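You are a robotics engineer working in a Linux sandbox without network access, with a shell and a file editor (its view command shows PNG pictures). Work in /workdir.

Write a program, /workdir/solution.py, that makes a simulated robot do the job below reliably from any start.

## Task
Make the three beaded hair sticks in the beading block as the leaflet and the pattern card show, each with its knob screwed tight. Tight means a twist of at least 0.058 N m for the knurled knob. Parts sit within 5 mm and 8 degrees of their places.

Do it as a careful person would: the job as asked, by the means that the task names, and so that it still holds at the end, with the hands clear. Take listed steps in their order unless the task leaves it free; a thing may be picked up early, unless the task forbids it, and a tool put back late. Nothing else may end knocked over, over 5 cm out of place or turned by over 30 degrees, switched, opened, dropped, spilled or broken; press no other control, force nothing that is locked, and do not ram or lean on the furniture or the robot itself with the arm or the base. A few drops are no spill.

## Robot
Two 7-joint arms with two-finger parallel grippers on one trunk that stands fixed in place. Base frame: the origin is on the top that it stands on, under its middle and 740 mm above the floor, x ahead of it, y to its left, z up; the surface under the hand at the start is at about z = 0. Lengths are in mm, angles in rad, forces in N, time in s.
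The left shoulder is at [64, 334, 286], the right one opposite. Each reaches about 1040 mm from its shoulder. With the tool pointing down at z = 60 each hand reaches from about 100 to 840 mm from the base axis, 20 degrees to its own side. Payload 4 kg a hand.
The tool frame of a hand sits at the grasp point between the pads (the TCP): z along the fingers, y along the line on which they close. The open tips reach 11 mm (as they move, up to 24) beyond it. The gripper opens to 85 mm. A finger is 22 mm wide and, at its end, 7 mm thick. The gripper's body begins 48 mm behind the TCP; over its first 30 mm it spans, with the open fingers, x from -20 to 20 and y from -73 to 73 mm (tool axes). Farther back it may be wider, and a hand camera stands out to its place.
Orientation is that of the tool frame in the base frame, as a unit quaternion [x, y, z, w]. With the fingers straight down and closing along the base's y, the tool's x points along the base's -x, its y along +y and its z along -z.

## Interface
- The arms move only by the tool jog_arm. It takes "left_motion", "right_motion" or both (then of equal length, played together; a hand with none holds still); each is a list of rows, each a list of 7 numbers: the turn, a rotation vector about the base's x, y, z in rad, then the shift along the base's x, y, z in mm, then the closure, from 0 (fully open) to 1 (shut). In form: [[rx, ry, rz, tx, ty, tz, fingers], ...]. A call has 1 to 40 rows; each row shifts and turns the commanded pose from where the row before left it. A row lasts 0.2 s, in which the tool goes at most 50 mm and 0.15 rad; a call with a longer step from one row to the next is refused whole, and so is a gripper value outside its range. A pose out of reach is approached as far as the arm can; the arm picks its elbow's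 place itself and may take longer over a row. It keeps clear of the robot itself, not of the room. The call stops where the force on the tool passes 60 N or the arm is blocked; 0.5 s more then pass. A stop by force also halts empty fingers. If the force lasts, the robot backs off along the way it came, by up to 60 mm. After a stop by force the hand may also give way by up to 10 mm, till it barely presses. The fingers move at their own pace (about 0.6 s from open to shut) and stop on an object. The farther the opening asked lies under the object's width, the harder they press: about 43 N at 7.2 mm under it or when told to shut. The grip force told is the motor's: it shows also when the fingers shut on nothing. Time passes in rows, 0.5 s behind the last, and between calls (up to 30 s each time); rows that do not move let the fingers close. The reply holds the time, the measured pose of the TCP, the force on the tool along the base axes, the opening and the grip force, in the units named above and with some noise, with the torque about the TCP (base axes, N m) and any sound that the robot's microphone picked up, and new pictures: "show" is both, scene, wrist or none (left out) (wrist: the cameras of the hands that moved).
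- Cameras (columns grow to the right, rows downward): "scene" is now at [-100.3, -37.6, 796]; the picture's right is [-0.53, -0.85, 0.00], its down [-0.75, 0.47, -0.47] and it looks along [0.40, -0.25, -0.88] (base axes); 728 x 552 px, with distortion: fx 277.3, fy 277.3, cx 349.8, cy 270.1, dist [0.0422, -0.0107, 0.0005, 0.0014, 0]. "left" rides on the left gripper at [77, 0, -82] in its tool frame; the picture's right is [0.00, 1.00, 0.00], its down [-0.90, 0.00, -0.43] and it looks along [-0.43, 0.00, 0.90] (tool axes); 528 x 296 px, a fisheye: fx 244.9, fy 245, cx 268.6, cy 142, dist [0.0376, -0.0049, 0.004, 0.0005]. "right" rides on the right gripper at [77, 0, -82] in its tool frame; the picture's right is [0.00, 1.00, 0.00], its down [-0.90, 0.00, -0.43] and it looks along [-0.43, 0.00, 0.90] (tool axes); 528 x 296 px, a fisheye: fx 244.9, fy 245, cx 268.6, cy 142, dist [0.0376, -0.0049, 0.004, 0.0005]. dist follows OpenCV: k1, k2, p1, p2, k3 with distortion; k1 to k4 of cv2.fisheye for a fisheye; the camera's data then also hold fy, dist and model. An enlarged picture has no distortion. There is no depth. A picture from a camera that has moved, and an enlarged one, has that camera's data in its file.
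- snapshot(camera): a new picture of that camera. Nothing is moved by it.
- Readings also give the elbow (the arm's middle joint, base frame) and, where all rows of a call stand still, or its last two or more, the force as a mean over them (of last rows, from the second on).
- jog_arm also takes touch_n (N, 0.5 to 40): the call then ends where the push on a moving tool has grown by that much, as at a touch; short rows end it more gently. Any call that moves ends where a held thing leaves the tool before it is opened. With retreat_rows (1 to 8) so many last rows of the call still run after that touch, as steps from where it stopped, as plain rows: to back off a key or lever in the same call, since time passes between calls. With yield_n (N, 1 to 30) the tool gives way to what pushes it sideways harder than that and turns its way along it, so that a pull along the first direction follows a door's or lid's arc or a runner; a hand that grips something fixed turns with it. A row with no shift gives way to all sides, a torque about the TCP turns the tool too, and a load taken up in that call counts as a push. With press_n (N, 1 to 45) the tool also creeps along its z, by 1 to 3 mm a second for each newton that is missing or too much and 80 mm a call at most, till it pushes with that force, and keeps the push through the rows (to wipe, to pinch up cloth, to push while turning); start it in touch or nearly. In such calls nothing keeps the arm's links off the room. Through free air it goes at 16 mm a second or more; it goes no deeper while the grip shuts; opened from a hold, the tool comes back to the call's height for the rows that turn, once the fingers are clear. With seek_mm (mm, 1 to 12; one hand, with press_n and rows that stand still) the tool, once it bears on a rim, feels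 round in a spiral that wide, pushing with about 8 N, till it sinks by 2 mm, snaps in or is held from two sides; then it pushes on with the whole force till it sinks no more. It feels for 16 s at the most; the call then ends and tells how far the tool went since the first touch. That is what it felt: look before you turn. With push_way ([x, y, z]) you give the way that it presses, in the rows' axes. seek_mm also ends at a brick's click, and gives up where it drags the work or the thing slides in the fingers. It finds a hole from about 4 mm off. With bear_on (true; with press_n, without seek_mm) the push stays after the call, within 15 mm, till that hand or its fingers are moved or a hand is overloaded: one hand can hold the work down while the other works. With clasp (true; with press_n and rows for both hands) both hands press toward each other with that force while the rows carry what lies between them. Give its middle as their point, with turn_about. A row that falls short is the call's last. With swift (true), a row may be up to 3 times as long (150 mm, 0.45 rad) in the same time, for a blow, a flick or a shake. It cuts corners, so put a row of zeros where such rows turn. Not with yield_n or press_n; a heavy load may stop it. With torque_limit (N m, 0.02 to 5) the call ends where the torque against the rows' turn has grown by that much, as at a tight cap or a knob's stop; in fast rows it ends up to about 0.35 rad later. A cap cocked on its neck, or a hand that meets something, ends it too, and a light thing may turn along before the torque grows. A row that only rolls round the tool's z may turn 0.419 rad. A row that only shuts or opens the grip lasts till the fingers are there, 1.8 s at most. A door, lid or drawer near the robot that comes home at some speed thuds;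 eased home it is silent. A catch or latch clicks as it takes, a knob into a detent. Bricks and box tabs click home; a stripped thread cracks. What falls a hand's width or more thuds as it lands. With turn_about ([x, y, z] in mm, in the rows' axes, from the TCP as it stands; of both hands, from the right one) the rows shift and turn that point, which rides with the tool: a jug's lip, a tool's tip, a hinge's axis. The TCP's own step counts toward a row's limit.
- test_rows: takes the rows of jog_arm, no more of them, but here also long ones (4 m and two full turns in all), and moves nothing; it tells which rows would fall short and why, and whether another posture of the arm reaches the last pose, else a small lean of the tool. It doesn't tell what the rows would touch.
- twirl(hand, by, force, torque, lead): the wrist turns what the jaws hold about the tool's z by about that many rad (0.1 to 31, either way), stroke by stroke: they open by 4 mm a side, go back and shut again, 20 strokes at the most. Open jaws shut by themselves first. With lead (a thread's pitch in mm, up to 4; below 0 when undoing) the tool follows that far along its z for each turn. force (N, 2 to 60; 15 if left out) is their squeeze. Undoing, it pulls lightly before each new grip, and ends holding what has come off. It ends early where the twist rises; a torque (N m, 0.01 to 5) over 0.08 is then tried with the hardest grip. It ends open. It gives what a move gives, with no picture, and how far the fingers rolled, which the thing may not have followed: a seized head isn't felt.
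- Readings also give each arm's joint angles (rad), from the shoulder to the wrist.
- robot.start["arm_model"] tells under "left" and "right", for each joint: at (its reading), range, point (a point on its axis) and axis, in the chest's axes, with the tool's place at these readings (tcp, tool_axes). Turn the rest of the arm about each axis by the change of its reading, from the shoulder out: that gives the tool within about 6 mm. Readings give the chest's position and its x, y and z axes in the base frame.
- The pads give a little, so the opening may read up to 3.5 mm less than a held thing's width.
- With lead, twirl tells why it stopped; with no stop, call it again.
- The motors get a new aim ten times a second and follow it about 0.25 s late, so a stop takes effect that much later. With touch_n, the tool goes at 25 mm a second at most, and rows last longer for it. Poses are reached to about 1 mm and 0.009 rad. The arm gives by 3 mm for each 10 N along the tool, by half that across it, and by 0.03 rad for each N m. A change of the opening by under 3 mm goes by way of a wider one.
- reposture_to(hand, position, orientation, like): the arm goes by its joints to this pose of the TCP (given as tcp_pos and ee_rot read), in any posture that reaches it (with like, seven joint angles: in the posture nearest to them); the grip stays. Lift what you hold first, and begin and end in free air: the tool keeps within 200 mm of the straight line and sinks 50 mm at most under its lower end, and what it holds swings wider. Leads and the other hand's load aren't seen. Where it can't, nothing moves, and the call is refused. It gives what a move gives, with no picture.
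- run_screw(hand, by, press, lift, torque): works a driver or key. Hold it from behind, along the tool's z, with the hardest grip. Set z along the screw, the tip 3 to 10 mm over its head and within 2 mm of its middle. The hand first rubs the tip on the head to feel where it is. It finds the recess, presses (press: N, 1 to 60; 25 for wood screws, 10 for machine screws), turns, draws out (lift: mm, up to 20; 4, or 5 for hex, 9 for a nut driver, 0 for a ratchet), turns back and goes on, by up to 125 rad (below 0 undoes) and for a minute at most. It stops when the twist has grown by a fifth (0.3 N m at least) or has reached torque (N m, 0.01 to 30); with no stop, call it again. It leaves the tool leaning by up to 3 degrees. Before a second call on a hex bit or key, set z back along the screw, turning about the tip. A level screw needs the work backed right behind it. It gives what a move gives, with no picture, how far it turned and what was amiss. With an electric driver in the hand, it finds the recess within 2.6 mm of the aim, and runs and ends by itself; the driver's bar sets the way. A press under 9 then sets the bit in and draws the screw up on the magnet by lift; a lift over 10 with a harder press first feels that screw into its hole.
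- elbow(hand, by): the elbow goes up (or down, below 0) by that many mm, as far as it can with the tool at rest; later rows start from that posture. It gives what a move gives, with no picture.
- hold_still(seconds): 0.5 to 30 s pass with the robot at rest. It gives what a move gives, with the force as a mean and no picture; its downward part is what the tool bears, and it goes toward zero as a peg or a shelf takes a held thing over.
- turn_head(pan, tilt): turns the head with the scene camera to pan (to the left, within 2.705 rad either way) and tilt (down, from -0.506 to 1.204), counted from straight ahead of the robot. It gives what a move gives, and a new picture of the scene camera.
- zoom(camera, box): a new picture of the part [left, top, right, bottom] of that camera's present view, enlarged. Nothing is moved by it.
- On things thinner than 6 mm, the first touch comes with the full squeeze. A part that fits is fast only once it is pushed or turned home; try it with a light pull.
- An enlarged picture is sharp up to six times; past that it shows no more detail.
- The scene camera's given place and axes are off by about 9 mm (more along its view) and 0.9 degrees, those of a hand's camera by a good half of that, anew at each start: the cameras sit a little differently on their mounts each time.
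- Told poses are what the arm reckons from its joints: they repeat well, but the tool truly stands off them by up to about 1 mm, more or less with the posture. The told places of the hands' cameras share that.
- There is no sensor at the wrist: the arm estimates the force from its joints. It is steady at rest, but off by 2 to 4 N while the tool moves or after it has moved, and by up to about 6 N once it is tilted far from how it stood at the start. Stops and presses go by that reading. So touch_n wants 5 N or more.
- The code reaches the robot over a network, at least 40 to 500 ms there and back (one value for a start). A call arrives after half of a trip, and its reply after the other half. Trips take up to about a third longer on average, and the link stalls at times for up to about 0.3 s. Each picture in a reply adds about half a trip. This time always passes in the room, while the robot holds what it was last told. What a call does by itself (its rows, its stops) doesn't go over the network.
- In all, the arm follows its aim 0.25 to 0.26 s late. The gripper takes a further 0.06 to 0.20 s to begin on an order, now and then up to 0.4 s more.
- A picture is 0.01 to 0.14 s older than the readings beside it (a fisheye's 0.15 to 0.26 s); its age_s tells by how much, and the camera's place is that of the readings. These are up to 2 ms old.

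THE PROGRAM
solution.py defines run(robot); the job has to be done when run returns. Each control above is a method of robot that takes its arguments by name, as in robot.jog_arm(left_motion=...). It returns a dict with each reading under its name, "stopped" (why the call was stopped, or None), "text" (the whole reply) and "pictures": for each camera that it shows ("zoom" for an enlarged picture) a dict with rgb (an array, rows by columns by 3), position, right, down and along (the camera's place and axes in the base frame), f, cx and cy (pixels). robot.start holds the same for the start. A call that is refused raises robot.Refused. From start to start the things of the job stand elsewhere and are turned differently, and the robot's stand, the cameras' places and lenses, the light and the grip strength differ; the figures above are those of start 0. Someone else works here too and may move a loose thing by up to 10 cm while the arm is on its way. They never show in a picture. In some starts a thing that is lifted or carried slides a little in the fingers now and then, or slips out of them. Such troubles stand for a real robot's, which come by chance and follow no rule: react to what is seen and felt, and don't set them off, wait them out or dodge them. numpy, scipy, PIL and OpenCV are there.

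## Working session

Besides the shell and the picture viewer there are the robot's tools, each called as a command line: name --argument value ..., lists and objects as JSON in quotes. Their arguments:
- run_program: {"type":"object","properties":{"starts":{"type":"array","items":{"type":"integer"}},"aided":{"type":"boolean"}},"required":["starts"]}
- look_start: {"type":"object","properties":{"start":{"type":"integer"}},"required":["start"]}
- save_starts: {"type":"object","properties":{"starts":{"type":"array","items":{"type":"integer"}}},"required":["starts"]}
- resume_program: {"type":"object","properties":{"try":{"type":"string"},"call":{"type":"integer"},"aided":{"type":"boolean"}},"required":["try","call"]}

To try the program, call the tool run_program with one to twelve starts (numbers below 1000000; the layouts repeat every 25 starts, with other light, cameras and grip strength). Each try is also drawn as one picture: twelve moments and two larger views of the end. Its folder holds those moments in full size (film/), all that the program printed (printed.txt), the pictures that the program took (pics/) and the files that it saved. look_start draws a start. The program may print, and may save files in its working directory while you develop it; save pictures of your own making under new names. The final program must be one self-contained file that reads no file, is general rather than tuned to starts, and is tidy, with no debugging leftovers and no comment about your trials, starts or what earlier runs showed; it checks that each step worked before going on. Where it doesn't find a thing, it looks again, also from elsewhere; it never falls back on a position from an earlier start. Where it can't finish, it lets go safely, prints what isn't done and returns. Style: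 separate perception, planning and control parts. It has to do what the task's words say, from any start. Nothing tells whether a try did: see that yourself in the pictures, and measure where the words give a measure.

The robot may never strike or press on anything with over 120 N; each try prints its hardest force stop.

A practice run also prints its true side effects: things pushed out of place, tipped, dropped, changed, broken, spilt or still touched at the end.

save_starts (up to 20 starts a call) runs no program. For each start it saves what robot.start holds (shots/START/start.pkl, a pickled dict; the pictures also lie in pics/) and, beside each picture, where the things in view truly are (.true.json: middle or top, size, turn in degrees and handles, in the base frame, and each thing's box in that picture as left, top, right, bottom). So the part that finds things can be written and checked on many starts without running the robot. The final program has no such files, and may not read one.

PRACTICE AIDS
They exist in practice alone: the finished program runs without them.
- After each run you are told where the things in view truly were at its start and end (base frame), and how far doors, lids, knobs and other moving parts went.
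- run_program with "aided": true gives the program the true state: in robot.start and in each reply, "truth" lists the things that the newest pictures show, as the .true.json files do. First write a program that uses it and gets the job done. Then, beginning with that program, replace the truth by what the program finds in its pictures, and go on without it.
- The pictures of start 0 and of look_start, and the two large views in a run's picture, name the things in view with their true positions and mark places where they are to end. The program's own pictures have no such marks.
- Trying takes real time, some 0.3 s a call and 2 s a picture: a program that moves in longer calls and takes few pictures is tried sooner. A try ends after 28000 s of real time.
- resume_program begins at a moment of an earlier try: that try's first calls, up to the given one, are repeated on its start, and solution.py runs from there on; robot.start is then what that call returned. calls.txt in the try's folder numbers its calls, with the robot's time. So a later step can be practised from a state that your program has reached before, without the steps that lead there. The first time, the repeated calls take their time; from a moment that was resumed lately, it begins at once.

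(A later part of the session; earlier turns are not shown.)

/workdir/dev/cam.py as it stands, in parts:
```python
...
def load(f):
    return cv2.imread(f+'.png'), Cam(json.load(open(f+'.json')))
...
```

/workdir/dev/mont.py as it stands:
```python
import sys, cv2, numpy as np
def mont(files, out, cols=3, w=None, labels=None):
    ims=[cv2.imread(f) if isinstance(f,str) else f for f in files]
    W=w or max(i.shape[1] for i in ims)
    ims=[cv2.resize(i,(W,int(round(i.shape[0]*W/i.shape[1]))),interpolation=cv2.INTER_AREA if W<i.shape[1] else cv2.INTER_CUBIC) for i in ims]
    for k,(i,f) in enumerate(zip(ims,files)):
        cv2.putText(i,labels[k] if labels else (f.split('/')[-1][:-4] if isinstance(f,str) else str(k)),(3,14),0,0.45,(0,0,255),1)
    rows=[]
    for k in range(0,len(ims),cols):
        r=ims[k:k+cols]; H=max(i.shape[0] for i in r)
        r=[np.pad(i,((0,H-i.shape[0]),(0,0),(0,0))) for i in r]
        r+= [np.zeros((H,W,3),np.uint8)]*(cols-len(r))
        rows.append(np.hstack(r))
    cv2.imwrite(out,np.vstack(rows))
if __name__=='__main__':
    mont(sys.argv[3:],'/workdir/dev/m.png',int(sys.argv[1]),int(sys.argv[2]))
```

View /workdir/dev/m.png

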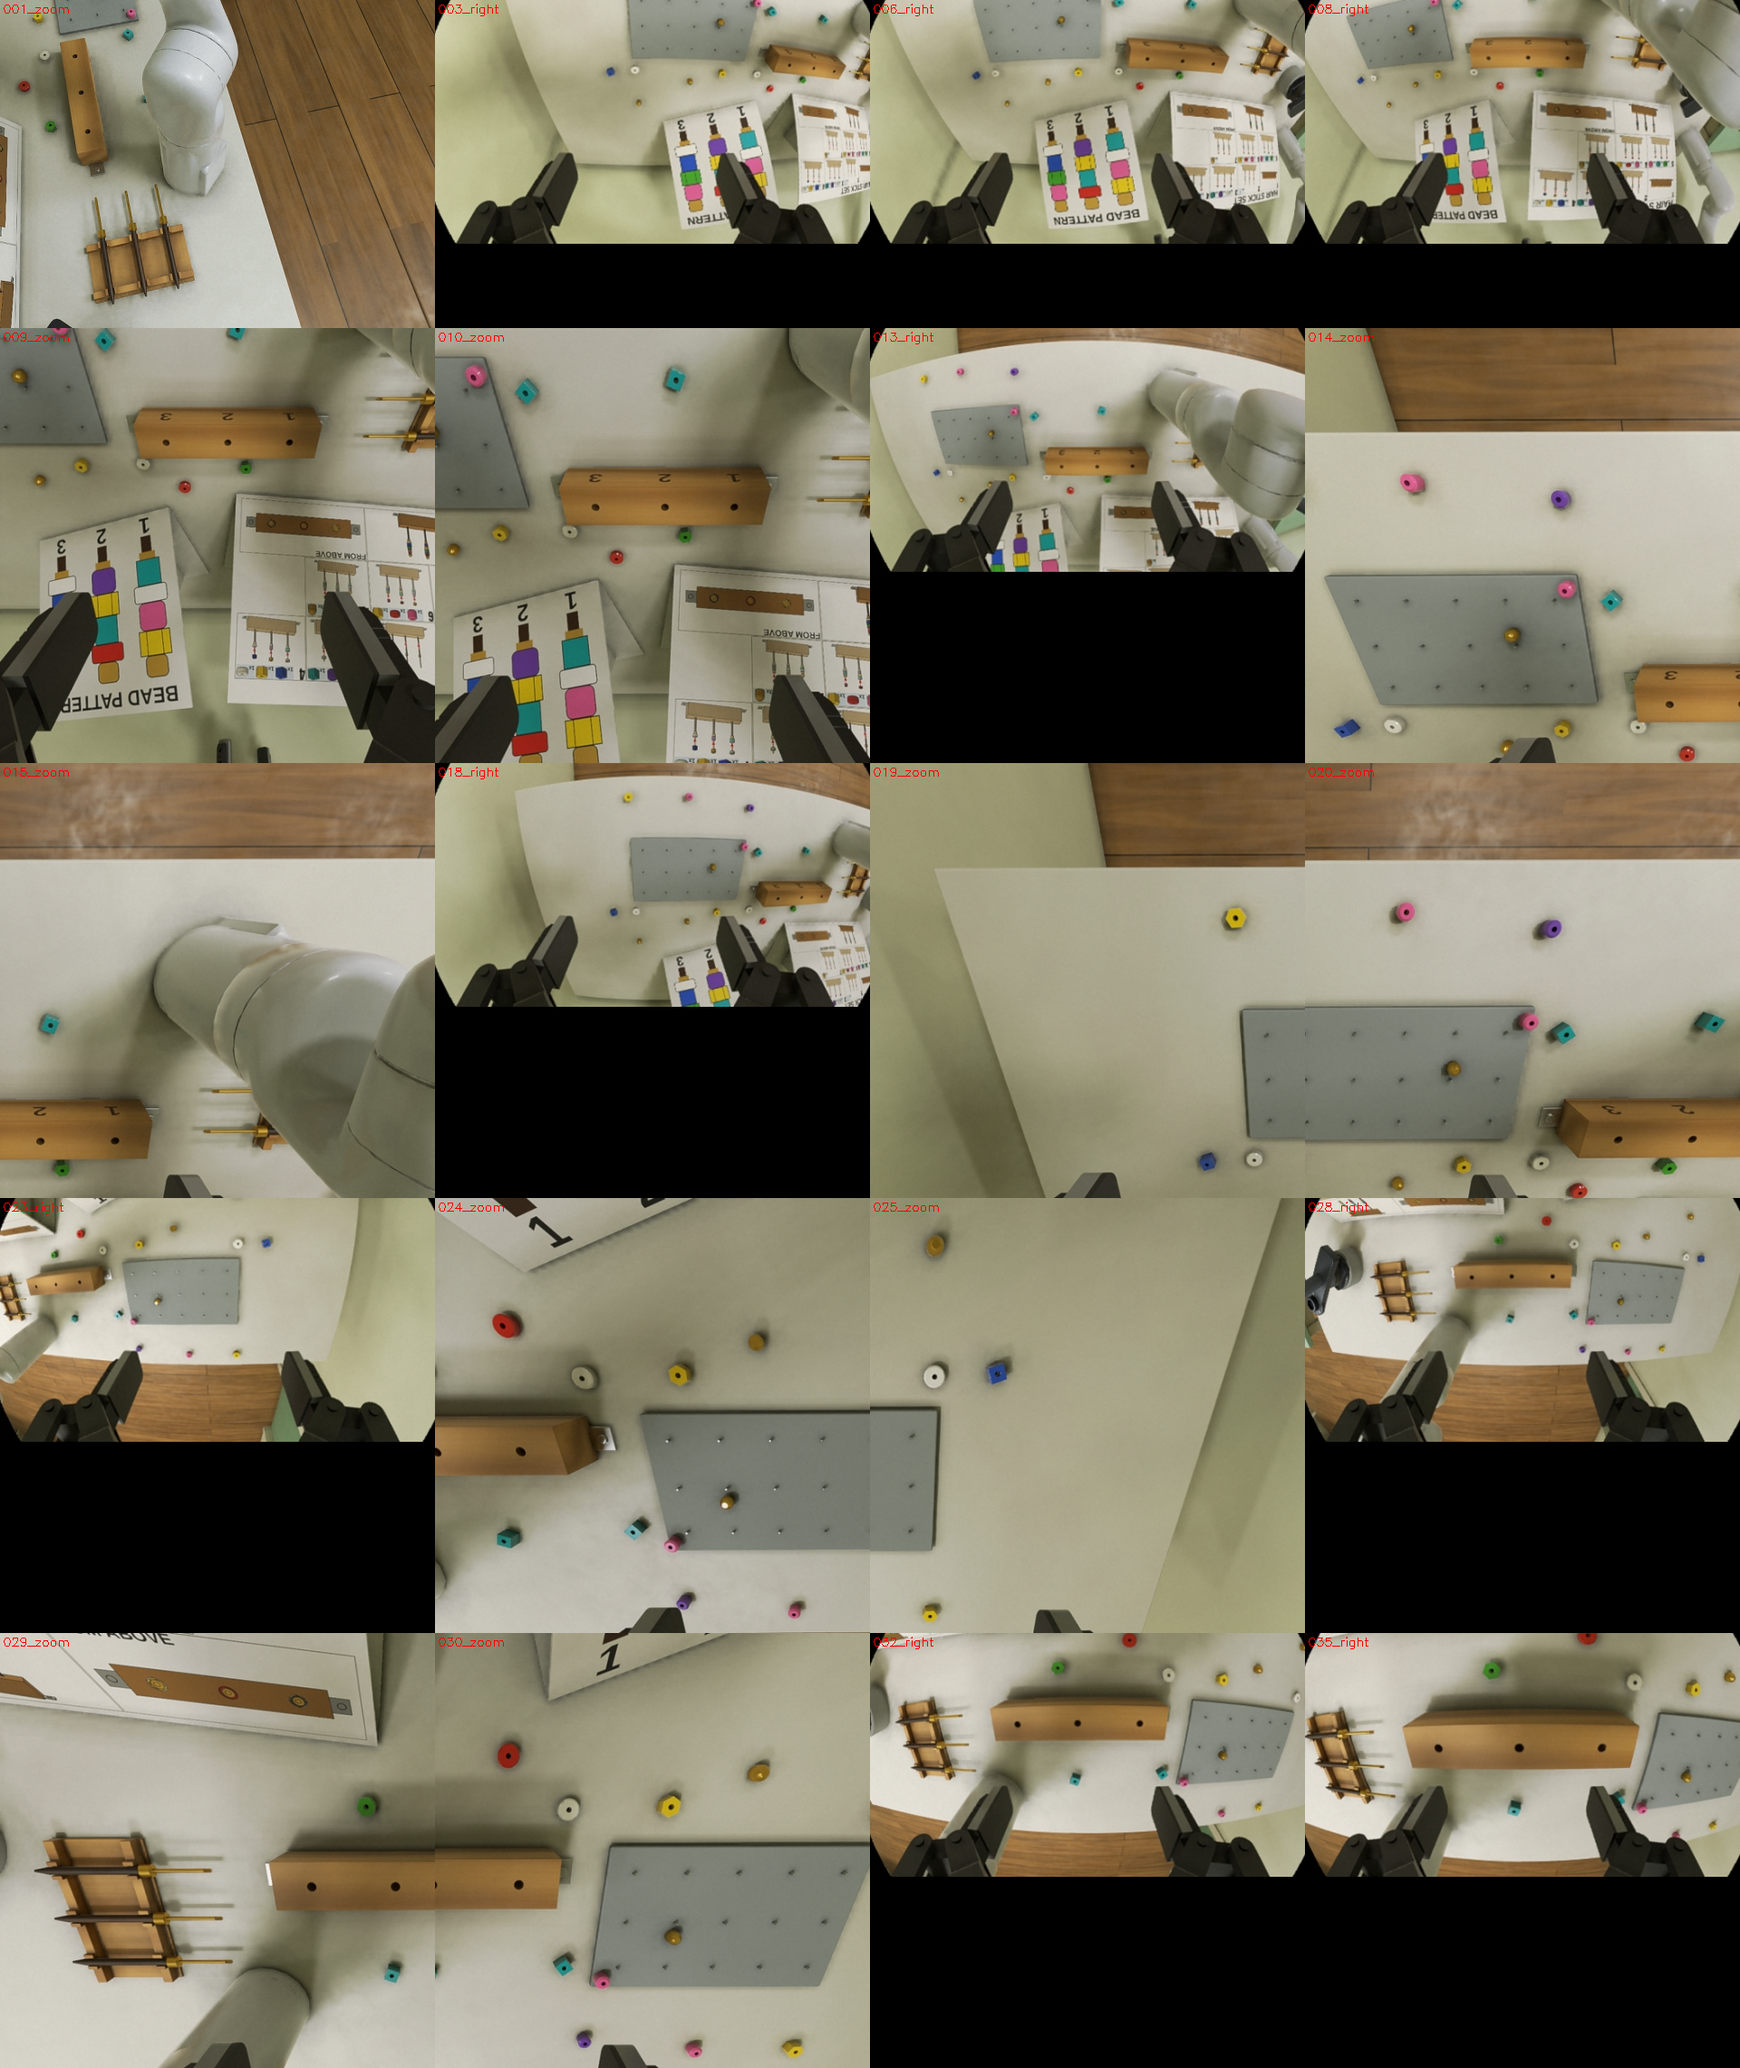

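```bash
cd /workdir; python3 dev/mont.py 4 440 $(ls runs/019_start12/pics/*.png | sed -n '25,36p') runs/019_start{6,16,17}/pics/*_zoom.png 2>/dev/null; python3 - <<'E'
import sys,glob; sys.path.insert(0,'/workdir/dev')
from mont import mont
f=sorted(glob.glob('/workdir/runs/019_start12/pics/*.png'))[24:36]
for s in (6,16,17):
    g=sorted(glob.glob(f'/workdir/runs/019_start{s}/pics/*.png')); f+=[g[5],g[6]]
f+=[sorted(glob.glob(f'/workdir/runs/019_start{s}/pics/*.png'))[16] for s in (16,17)]
mont(f,'/workdir/dev/m.png',4,420)
E
```

```text
(no output)
```

View /workdir/dev/m.png

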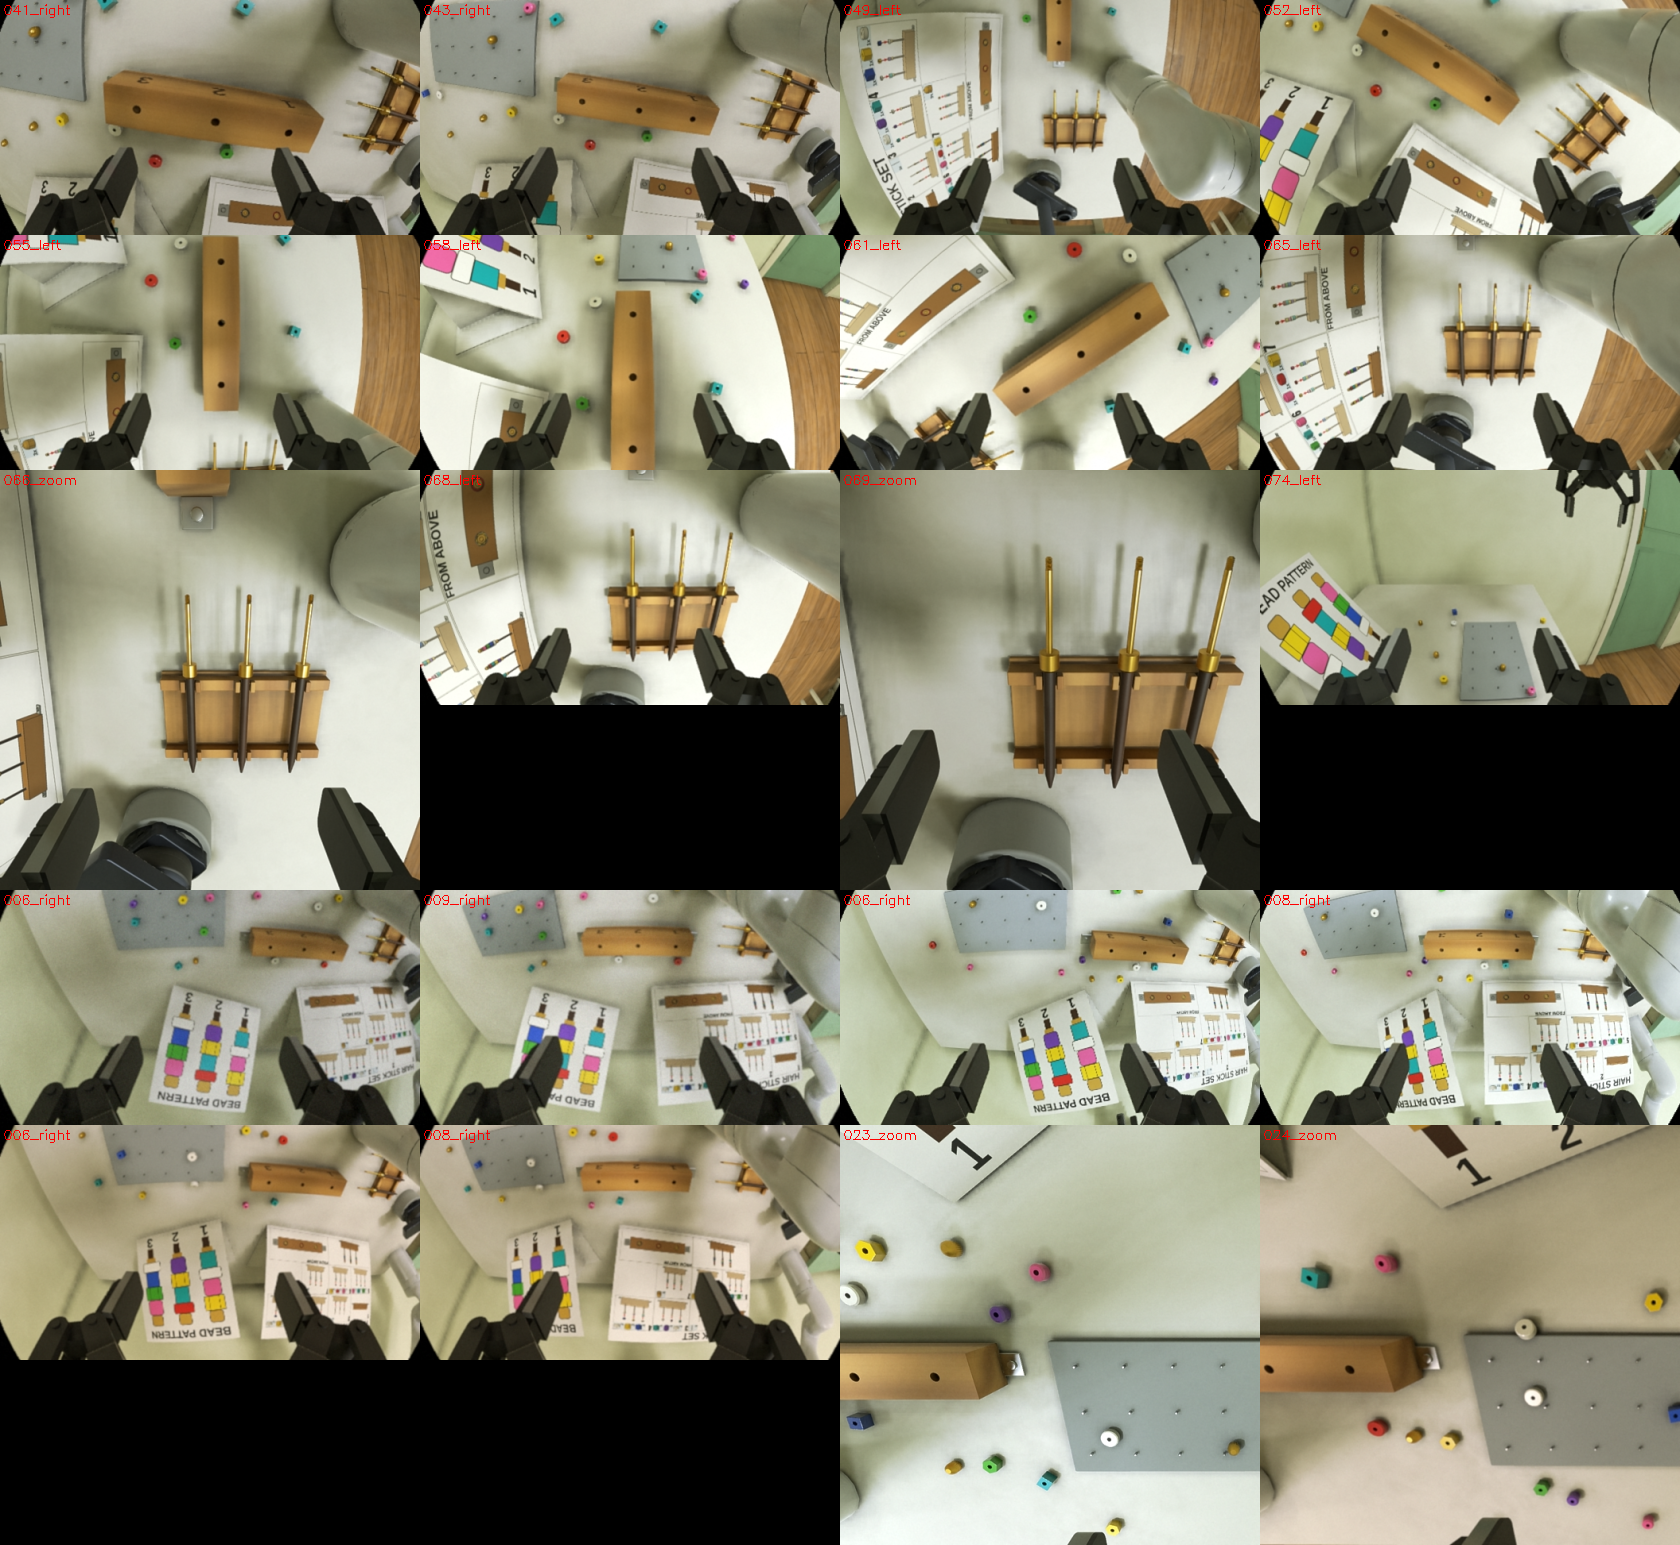

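```bash
cd /workdir; cat dev/t_cal2.py | head -50; cat runs/019_start12/pics/003_right.json; echo; cat runs/019_start12/pics/001_zoom.json; echo; cat runs/019_start12/pics/014_zoom.json; python3 -c "
import json,cv2,scipy,sys
print(cv2.__version__,scipy.__version__,sys.version)
t=json.load(open('shots/0/pics/000_right.true.json')); print(type(t)); 
for x in (t if isinstance(t,list) else t['things'])[:5]: print(x)"; ls runs/007_start0/pics/*.png runs/008_start0/pics/*.png runs/009_start0/pics/*.png | sed 's/.*runs.//;s/_start0.pics//' | tr '\n' ' '
```

```text
exec(open('dev/t_cal.py').read().split("H0=")[0])
import copy
H0=np.array([W(u,-40,52) for u in (355,430,505)])
obs=[]
files=sorted(glob.glob('runs/008_start0/pics/*_right.png'))[1:]
for f in files:
    im,c=load(f[:-4])
    for k in range(3):
        h=hole(im,c,H0[k])
        if h is not None: obs.append((c,k,h[0],f[-13:-10],h[1]))
def mod(c,x):
    c=copy.deepcopy(c); c.p=c.p+c.R@x[3:6]; c.R=c.R@Rot.from_rotvec(x[:3]/100).as_matrix()
    c.K[0,0]*=1+x[6]/100; c.K[1,1]*=1+x[6]/100; c.dist=c.dist+[x[7]/100,0,0,0]; return c
for free in (1e-3,3):
    def res(x):
        out=[]
        for c,k,px,_,_ in obs:
            c=mod(c,x); d=c.ray(px)[0]; e=x[8:].reshape(3,3)[k]-c.p
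            out.append(((e-d*(e@d))@c.R)[:2])
        return np.r_[np.concatenate(out)/0.2,x[:3]/0.9,x[3:6]/5,x[6:8]/free]
    s=least_squares(res,np.r_[np.zeros(8),H0.ravel()])
    cov=np.linalg.inv(s.jac.T@s.jac)
    print(s.x[:8],'sd',np.sqrt(np.diag(cov))[:8],'rms',np.sqrt(np.mean(s.fun[:-8]**2))*.2); print(uv(s.x[8:].reshape(3,3)))
    last=None
    for o,r in zip(obs,s.fun[:-8].reshape(-1,2)*.2):
        print(('\n  '+o[3] if o[3]!=last else ''),o[1],r,end=''); last=o[3]
    print()
    zo=[]
    for f in sorted(glob.glob('runs/008_start0/pics/*_zoom.png')):
        im,c=load(f[:-4]); c=mod(c,s.x*np.r_[np.ones(7),0,np.ones(9)]) if False else mod2(c,s.x) if False else c
        c.p=c.p+c.R@s.x[3:6]; c.R=c.R@Rot.from_rotvec(s.x[:3]/100).as_matrix()
        o,pts,px=ortho(im,c,[500,-459,14],12,.08); zo.append(o)
    cv2.imwrite('dev/m.png',np.vstack([np.hstack(zo[:4]),np.hstack(zo[4:8])]))
{"position": [403.5, -728.2, 390.8], "right": [-0.7056, 0.7086, -0.0027], "down": [0.4971, 0.4977, 0.7108], "along": [0.505, 0.5003, -0.7034], "f": 244.9, "cx": 268.6, "cy": 142.0, "fy": 245.0, "dist": [0.0376, -0.0049, 0.004, 0.0005], "model": "fisheye", "age_s": 0.197}
{"position": [-125.5, -55.8, 791.7], "right": [-0.8505, -0.526, 0.0], "down": [-0.4782, 0.7733, -0.4164], "along": [0.219, -0.3541, -0.9092], "f": 877.0, "cx": 322.8, "cy": 257.1, "age_s": 0.073}
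{"position": [130.1, -507.1, 412.1], "right": [-0.7053, 0.7089, 0.0024], "down": [0.6407, 0.6359, 0.4303], "along": [0.3036, 0.305, -0.9027], "f": 493.6, "cx": 515.7, "cy": 402.8, "age_s": 0.2}4.12.0 1.16.1 3.13.15 (main, Aug  5 2026, 12:25:43) [GCC 15.3.0]
<class 'dict'>
{'name': 'hair stick', 'centre': [29.0, -210.0, 20.0], 'size': [12.0, 12.0, 168.0], 'yaw': 45.0, 'tilt': 90, 'foot_top_z': [12.0, 27.0], 'box': [419, -107, 492, -41]}
{'name': 'cube bead', 'centre': [311.0, -245.0, 7.0], 'size': [20.0, 20.0, 14.0], 'yaw': -130.0, 'tilt': 0, 'foot_top_z': [0.0, 14.0], 'box': [433, 48, 446, 58]}
{'name': 'disc bead', 'centre': [169.0, -393.0, 5.0], 'size': [19.0, 19.0, 9.0], 'yaw': -77.0, 'tilt': 0, 'foot_top_z': [0.0, 9.0], 'box': [368, -42, 383, -28]}
{'name': 'barrel bead', 'centre': [288.0, -425.0, 7.0], 'size': [15.0, 15.0, 14.0], 'yaw': -44.0, 'tilt': 0, 'foot_top_z': [0.0, 14.0], 'box': [350, 23, 362, 33]}
{'name': 'hexagon bead', 'centre': [364.0, -455.0, 8.0], 'size': [16.0, 18.0, 12.0], 'yaw': -155.0, 'tilt': 90, 'foot_top_z': [0.0, 16.0], 'box': [332, 65, 342, 77]}
007/059_left.png 007/071_zoom.png 007/076_zoom.png 007/082_right.png 007/083_zoom.png 007/086_right.png 007/090_right.png 007/096_zoom.png 007/101_zoom.png 007/107_right.png 007/108_zoom.png 007/112_right.png 007/115_right.png 008/000_left.png 008/000_right.png 008/000_scene.png 008/006_right.png 008/010_right.png 008/013_right.png 008/016_right.png 008/020_right.png 008/023_right.png 008/027_right.png 008/030_right.png 008/034_right.png 008/039_right.png 008/042_right.png 008/045_right.png 008/049_right.png 008/053_right.png 008/056_right.png 008/059_right.png 008/063_right.png 008/066_right.png 008/072_zoom.png 008/076_zoom.png 008/079_zoom.png 008/082_zoom.png 008/086_zoom.png 008/089_zoom.png 008/092_zoom.png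 008/096_zoom.png 009/060_left.png 009/070_zoom.png 009/076_zoom.png 009/081_right.png 009/084_right.png 009/089_zoom.png 009/096_zoom.png 009/100_right.png 009/103_right.png 009/108_zoom.png 009/115_zoom.png 009/118_right.png 009/122_right.png 009/127_zoom.png 009/133_zoom.png 009/137_right.png 009/140_right.png 009/145_zoom.png 009/151_zoom.png 009/154_right.png 009/155_zoom.png 
```

```bash
cd /workdir; python3 dev/mont.py 6 300 runs/009_start0/pics/*zoom.png runs/008_start0/pics/*zoom.png runs/007_start0/pics/*zoom.png
```

```text
(no output)
```

View /workdir/dev/m.png

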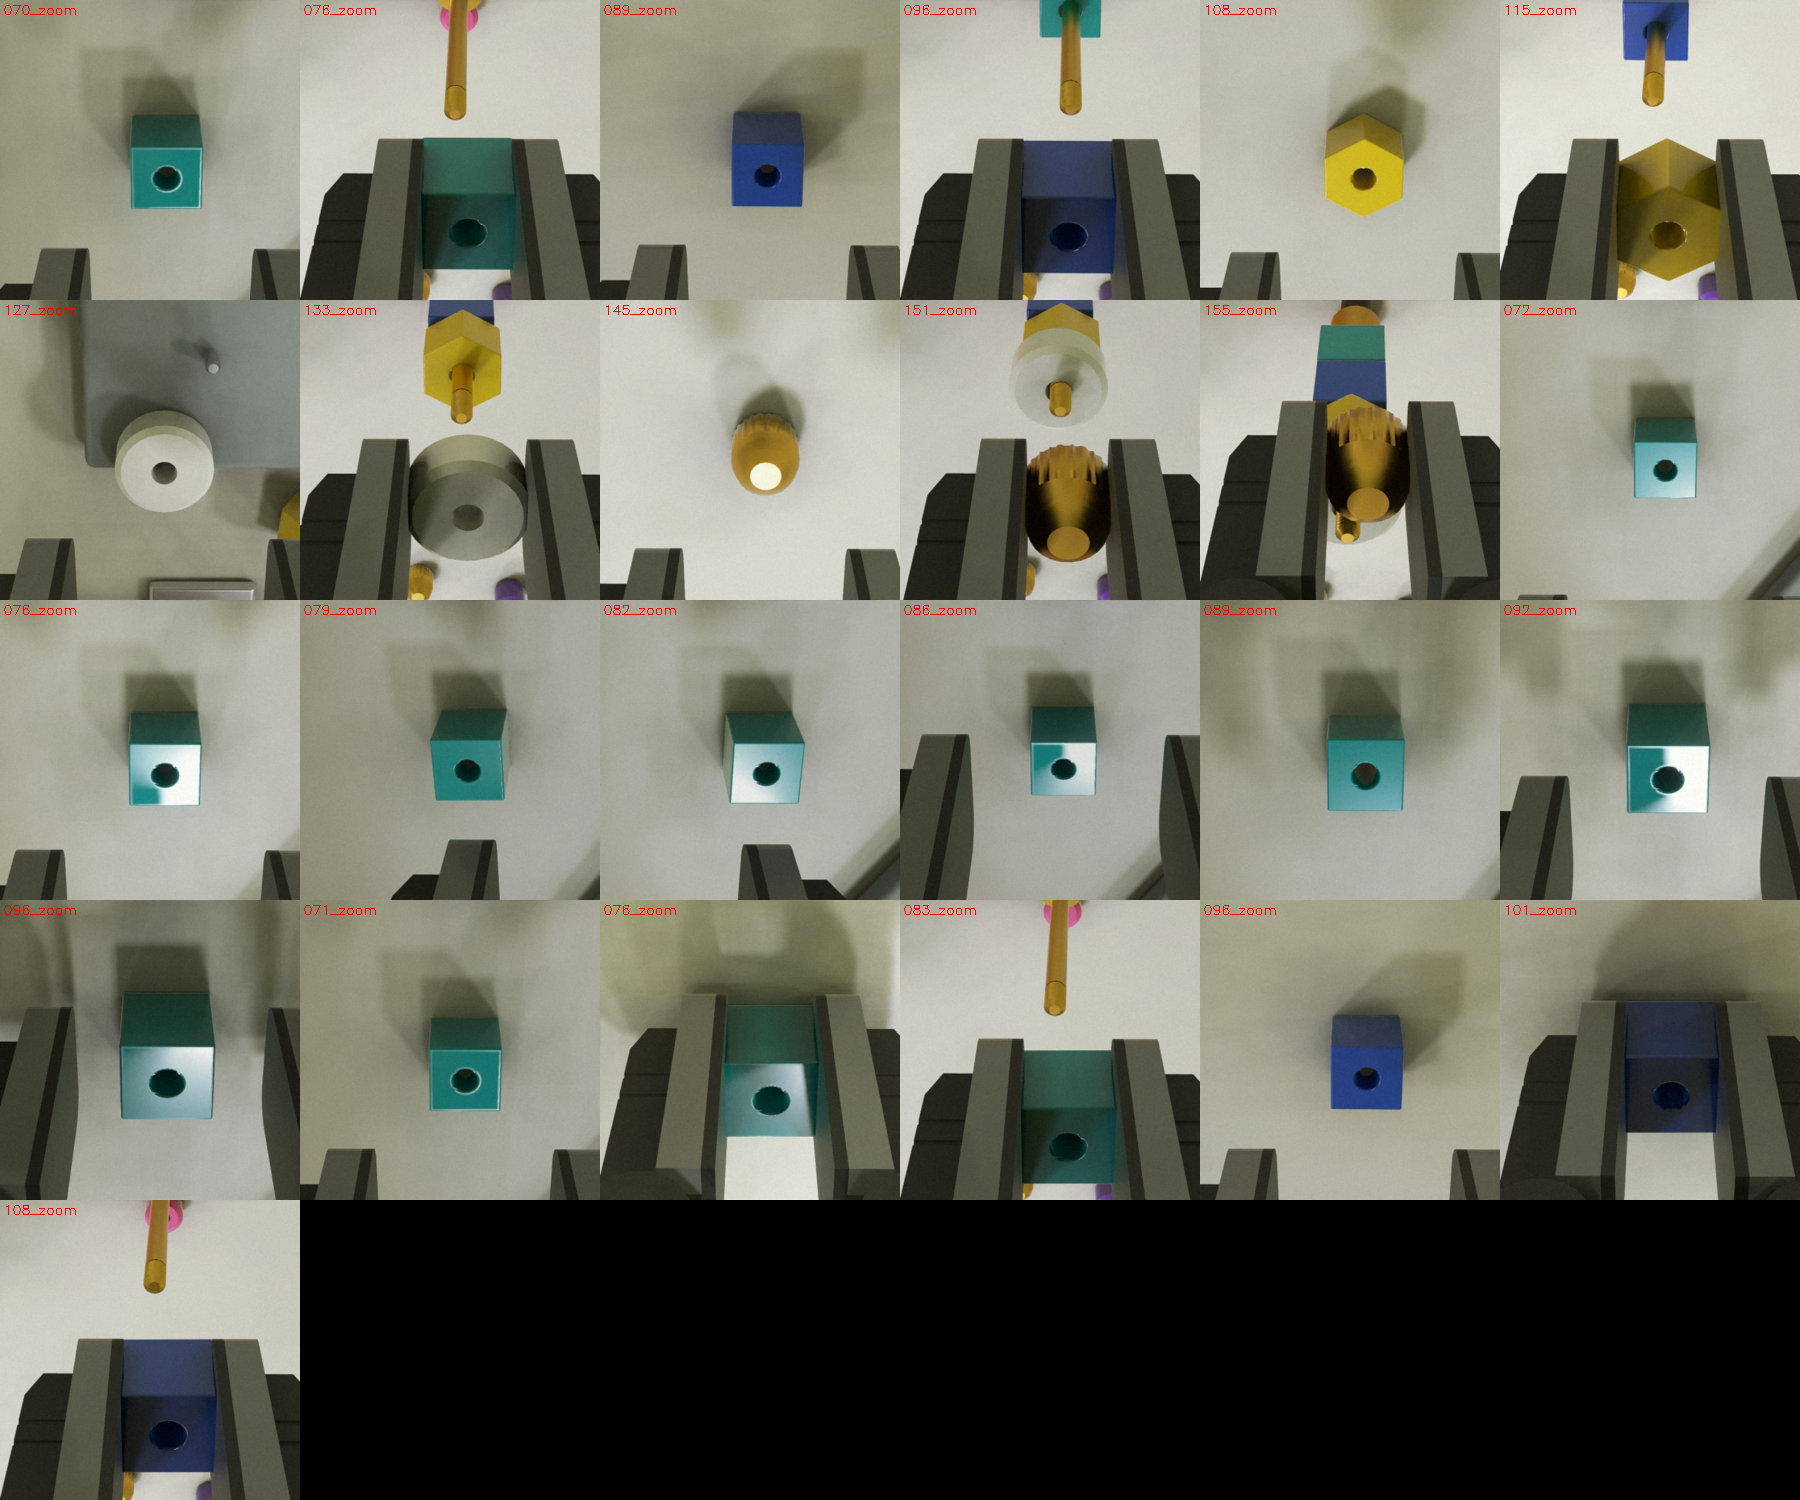

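```bash
cd /workdir; ls; ls dev dev/src runs
```

```text
dev
pics
runs
shots
solution.py
start0
dev:
base.py
cam.py
dist.png
e1.py
e10.py
e11.py
e12.py
e13.py
e14.py
e2.py
e3.py
e4.py
e5.py
e6.py
e6b.py
e7.py
e8.py
e9.py
kin.py
kinlib.py
leaf.png
m.png
m1.png
m2.png
mk.sh
mont.py
src
start0.py
t_cal.py
t_cal2.py
t_leaf.py
tmp.py

dev/src:

runs:
002_start1
003_start0
004_start0
005_start0
006_start0
007_start0
008_start0
009_start0
010_start0
011_start0
012_start0
013_start0
014_start0
015_start0
016_start0
017_start0
018_start1
018_start12
018_start14
018_start16
018_start17
018_start6
019_start12
019_start16
019_start17
019_start6
```

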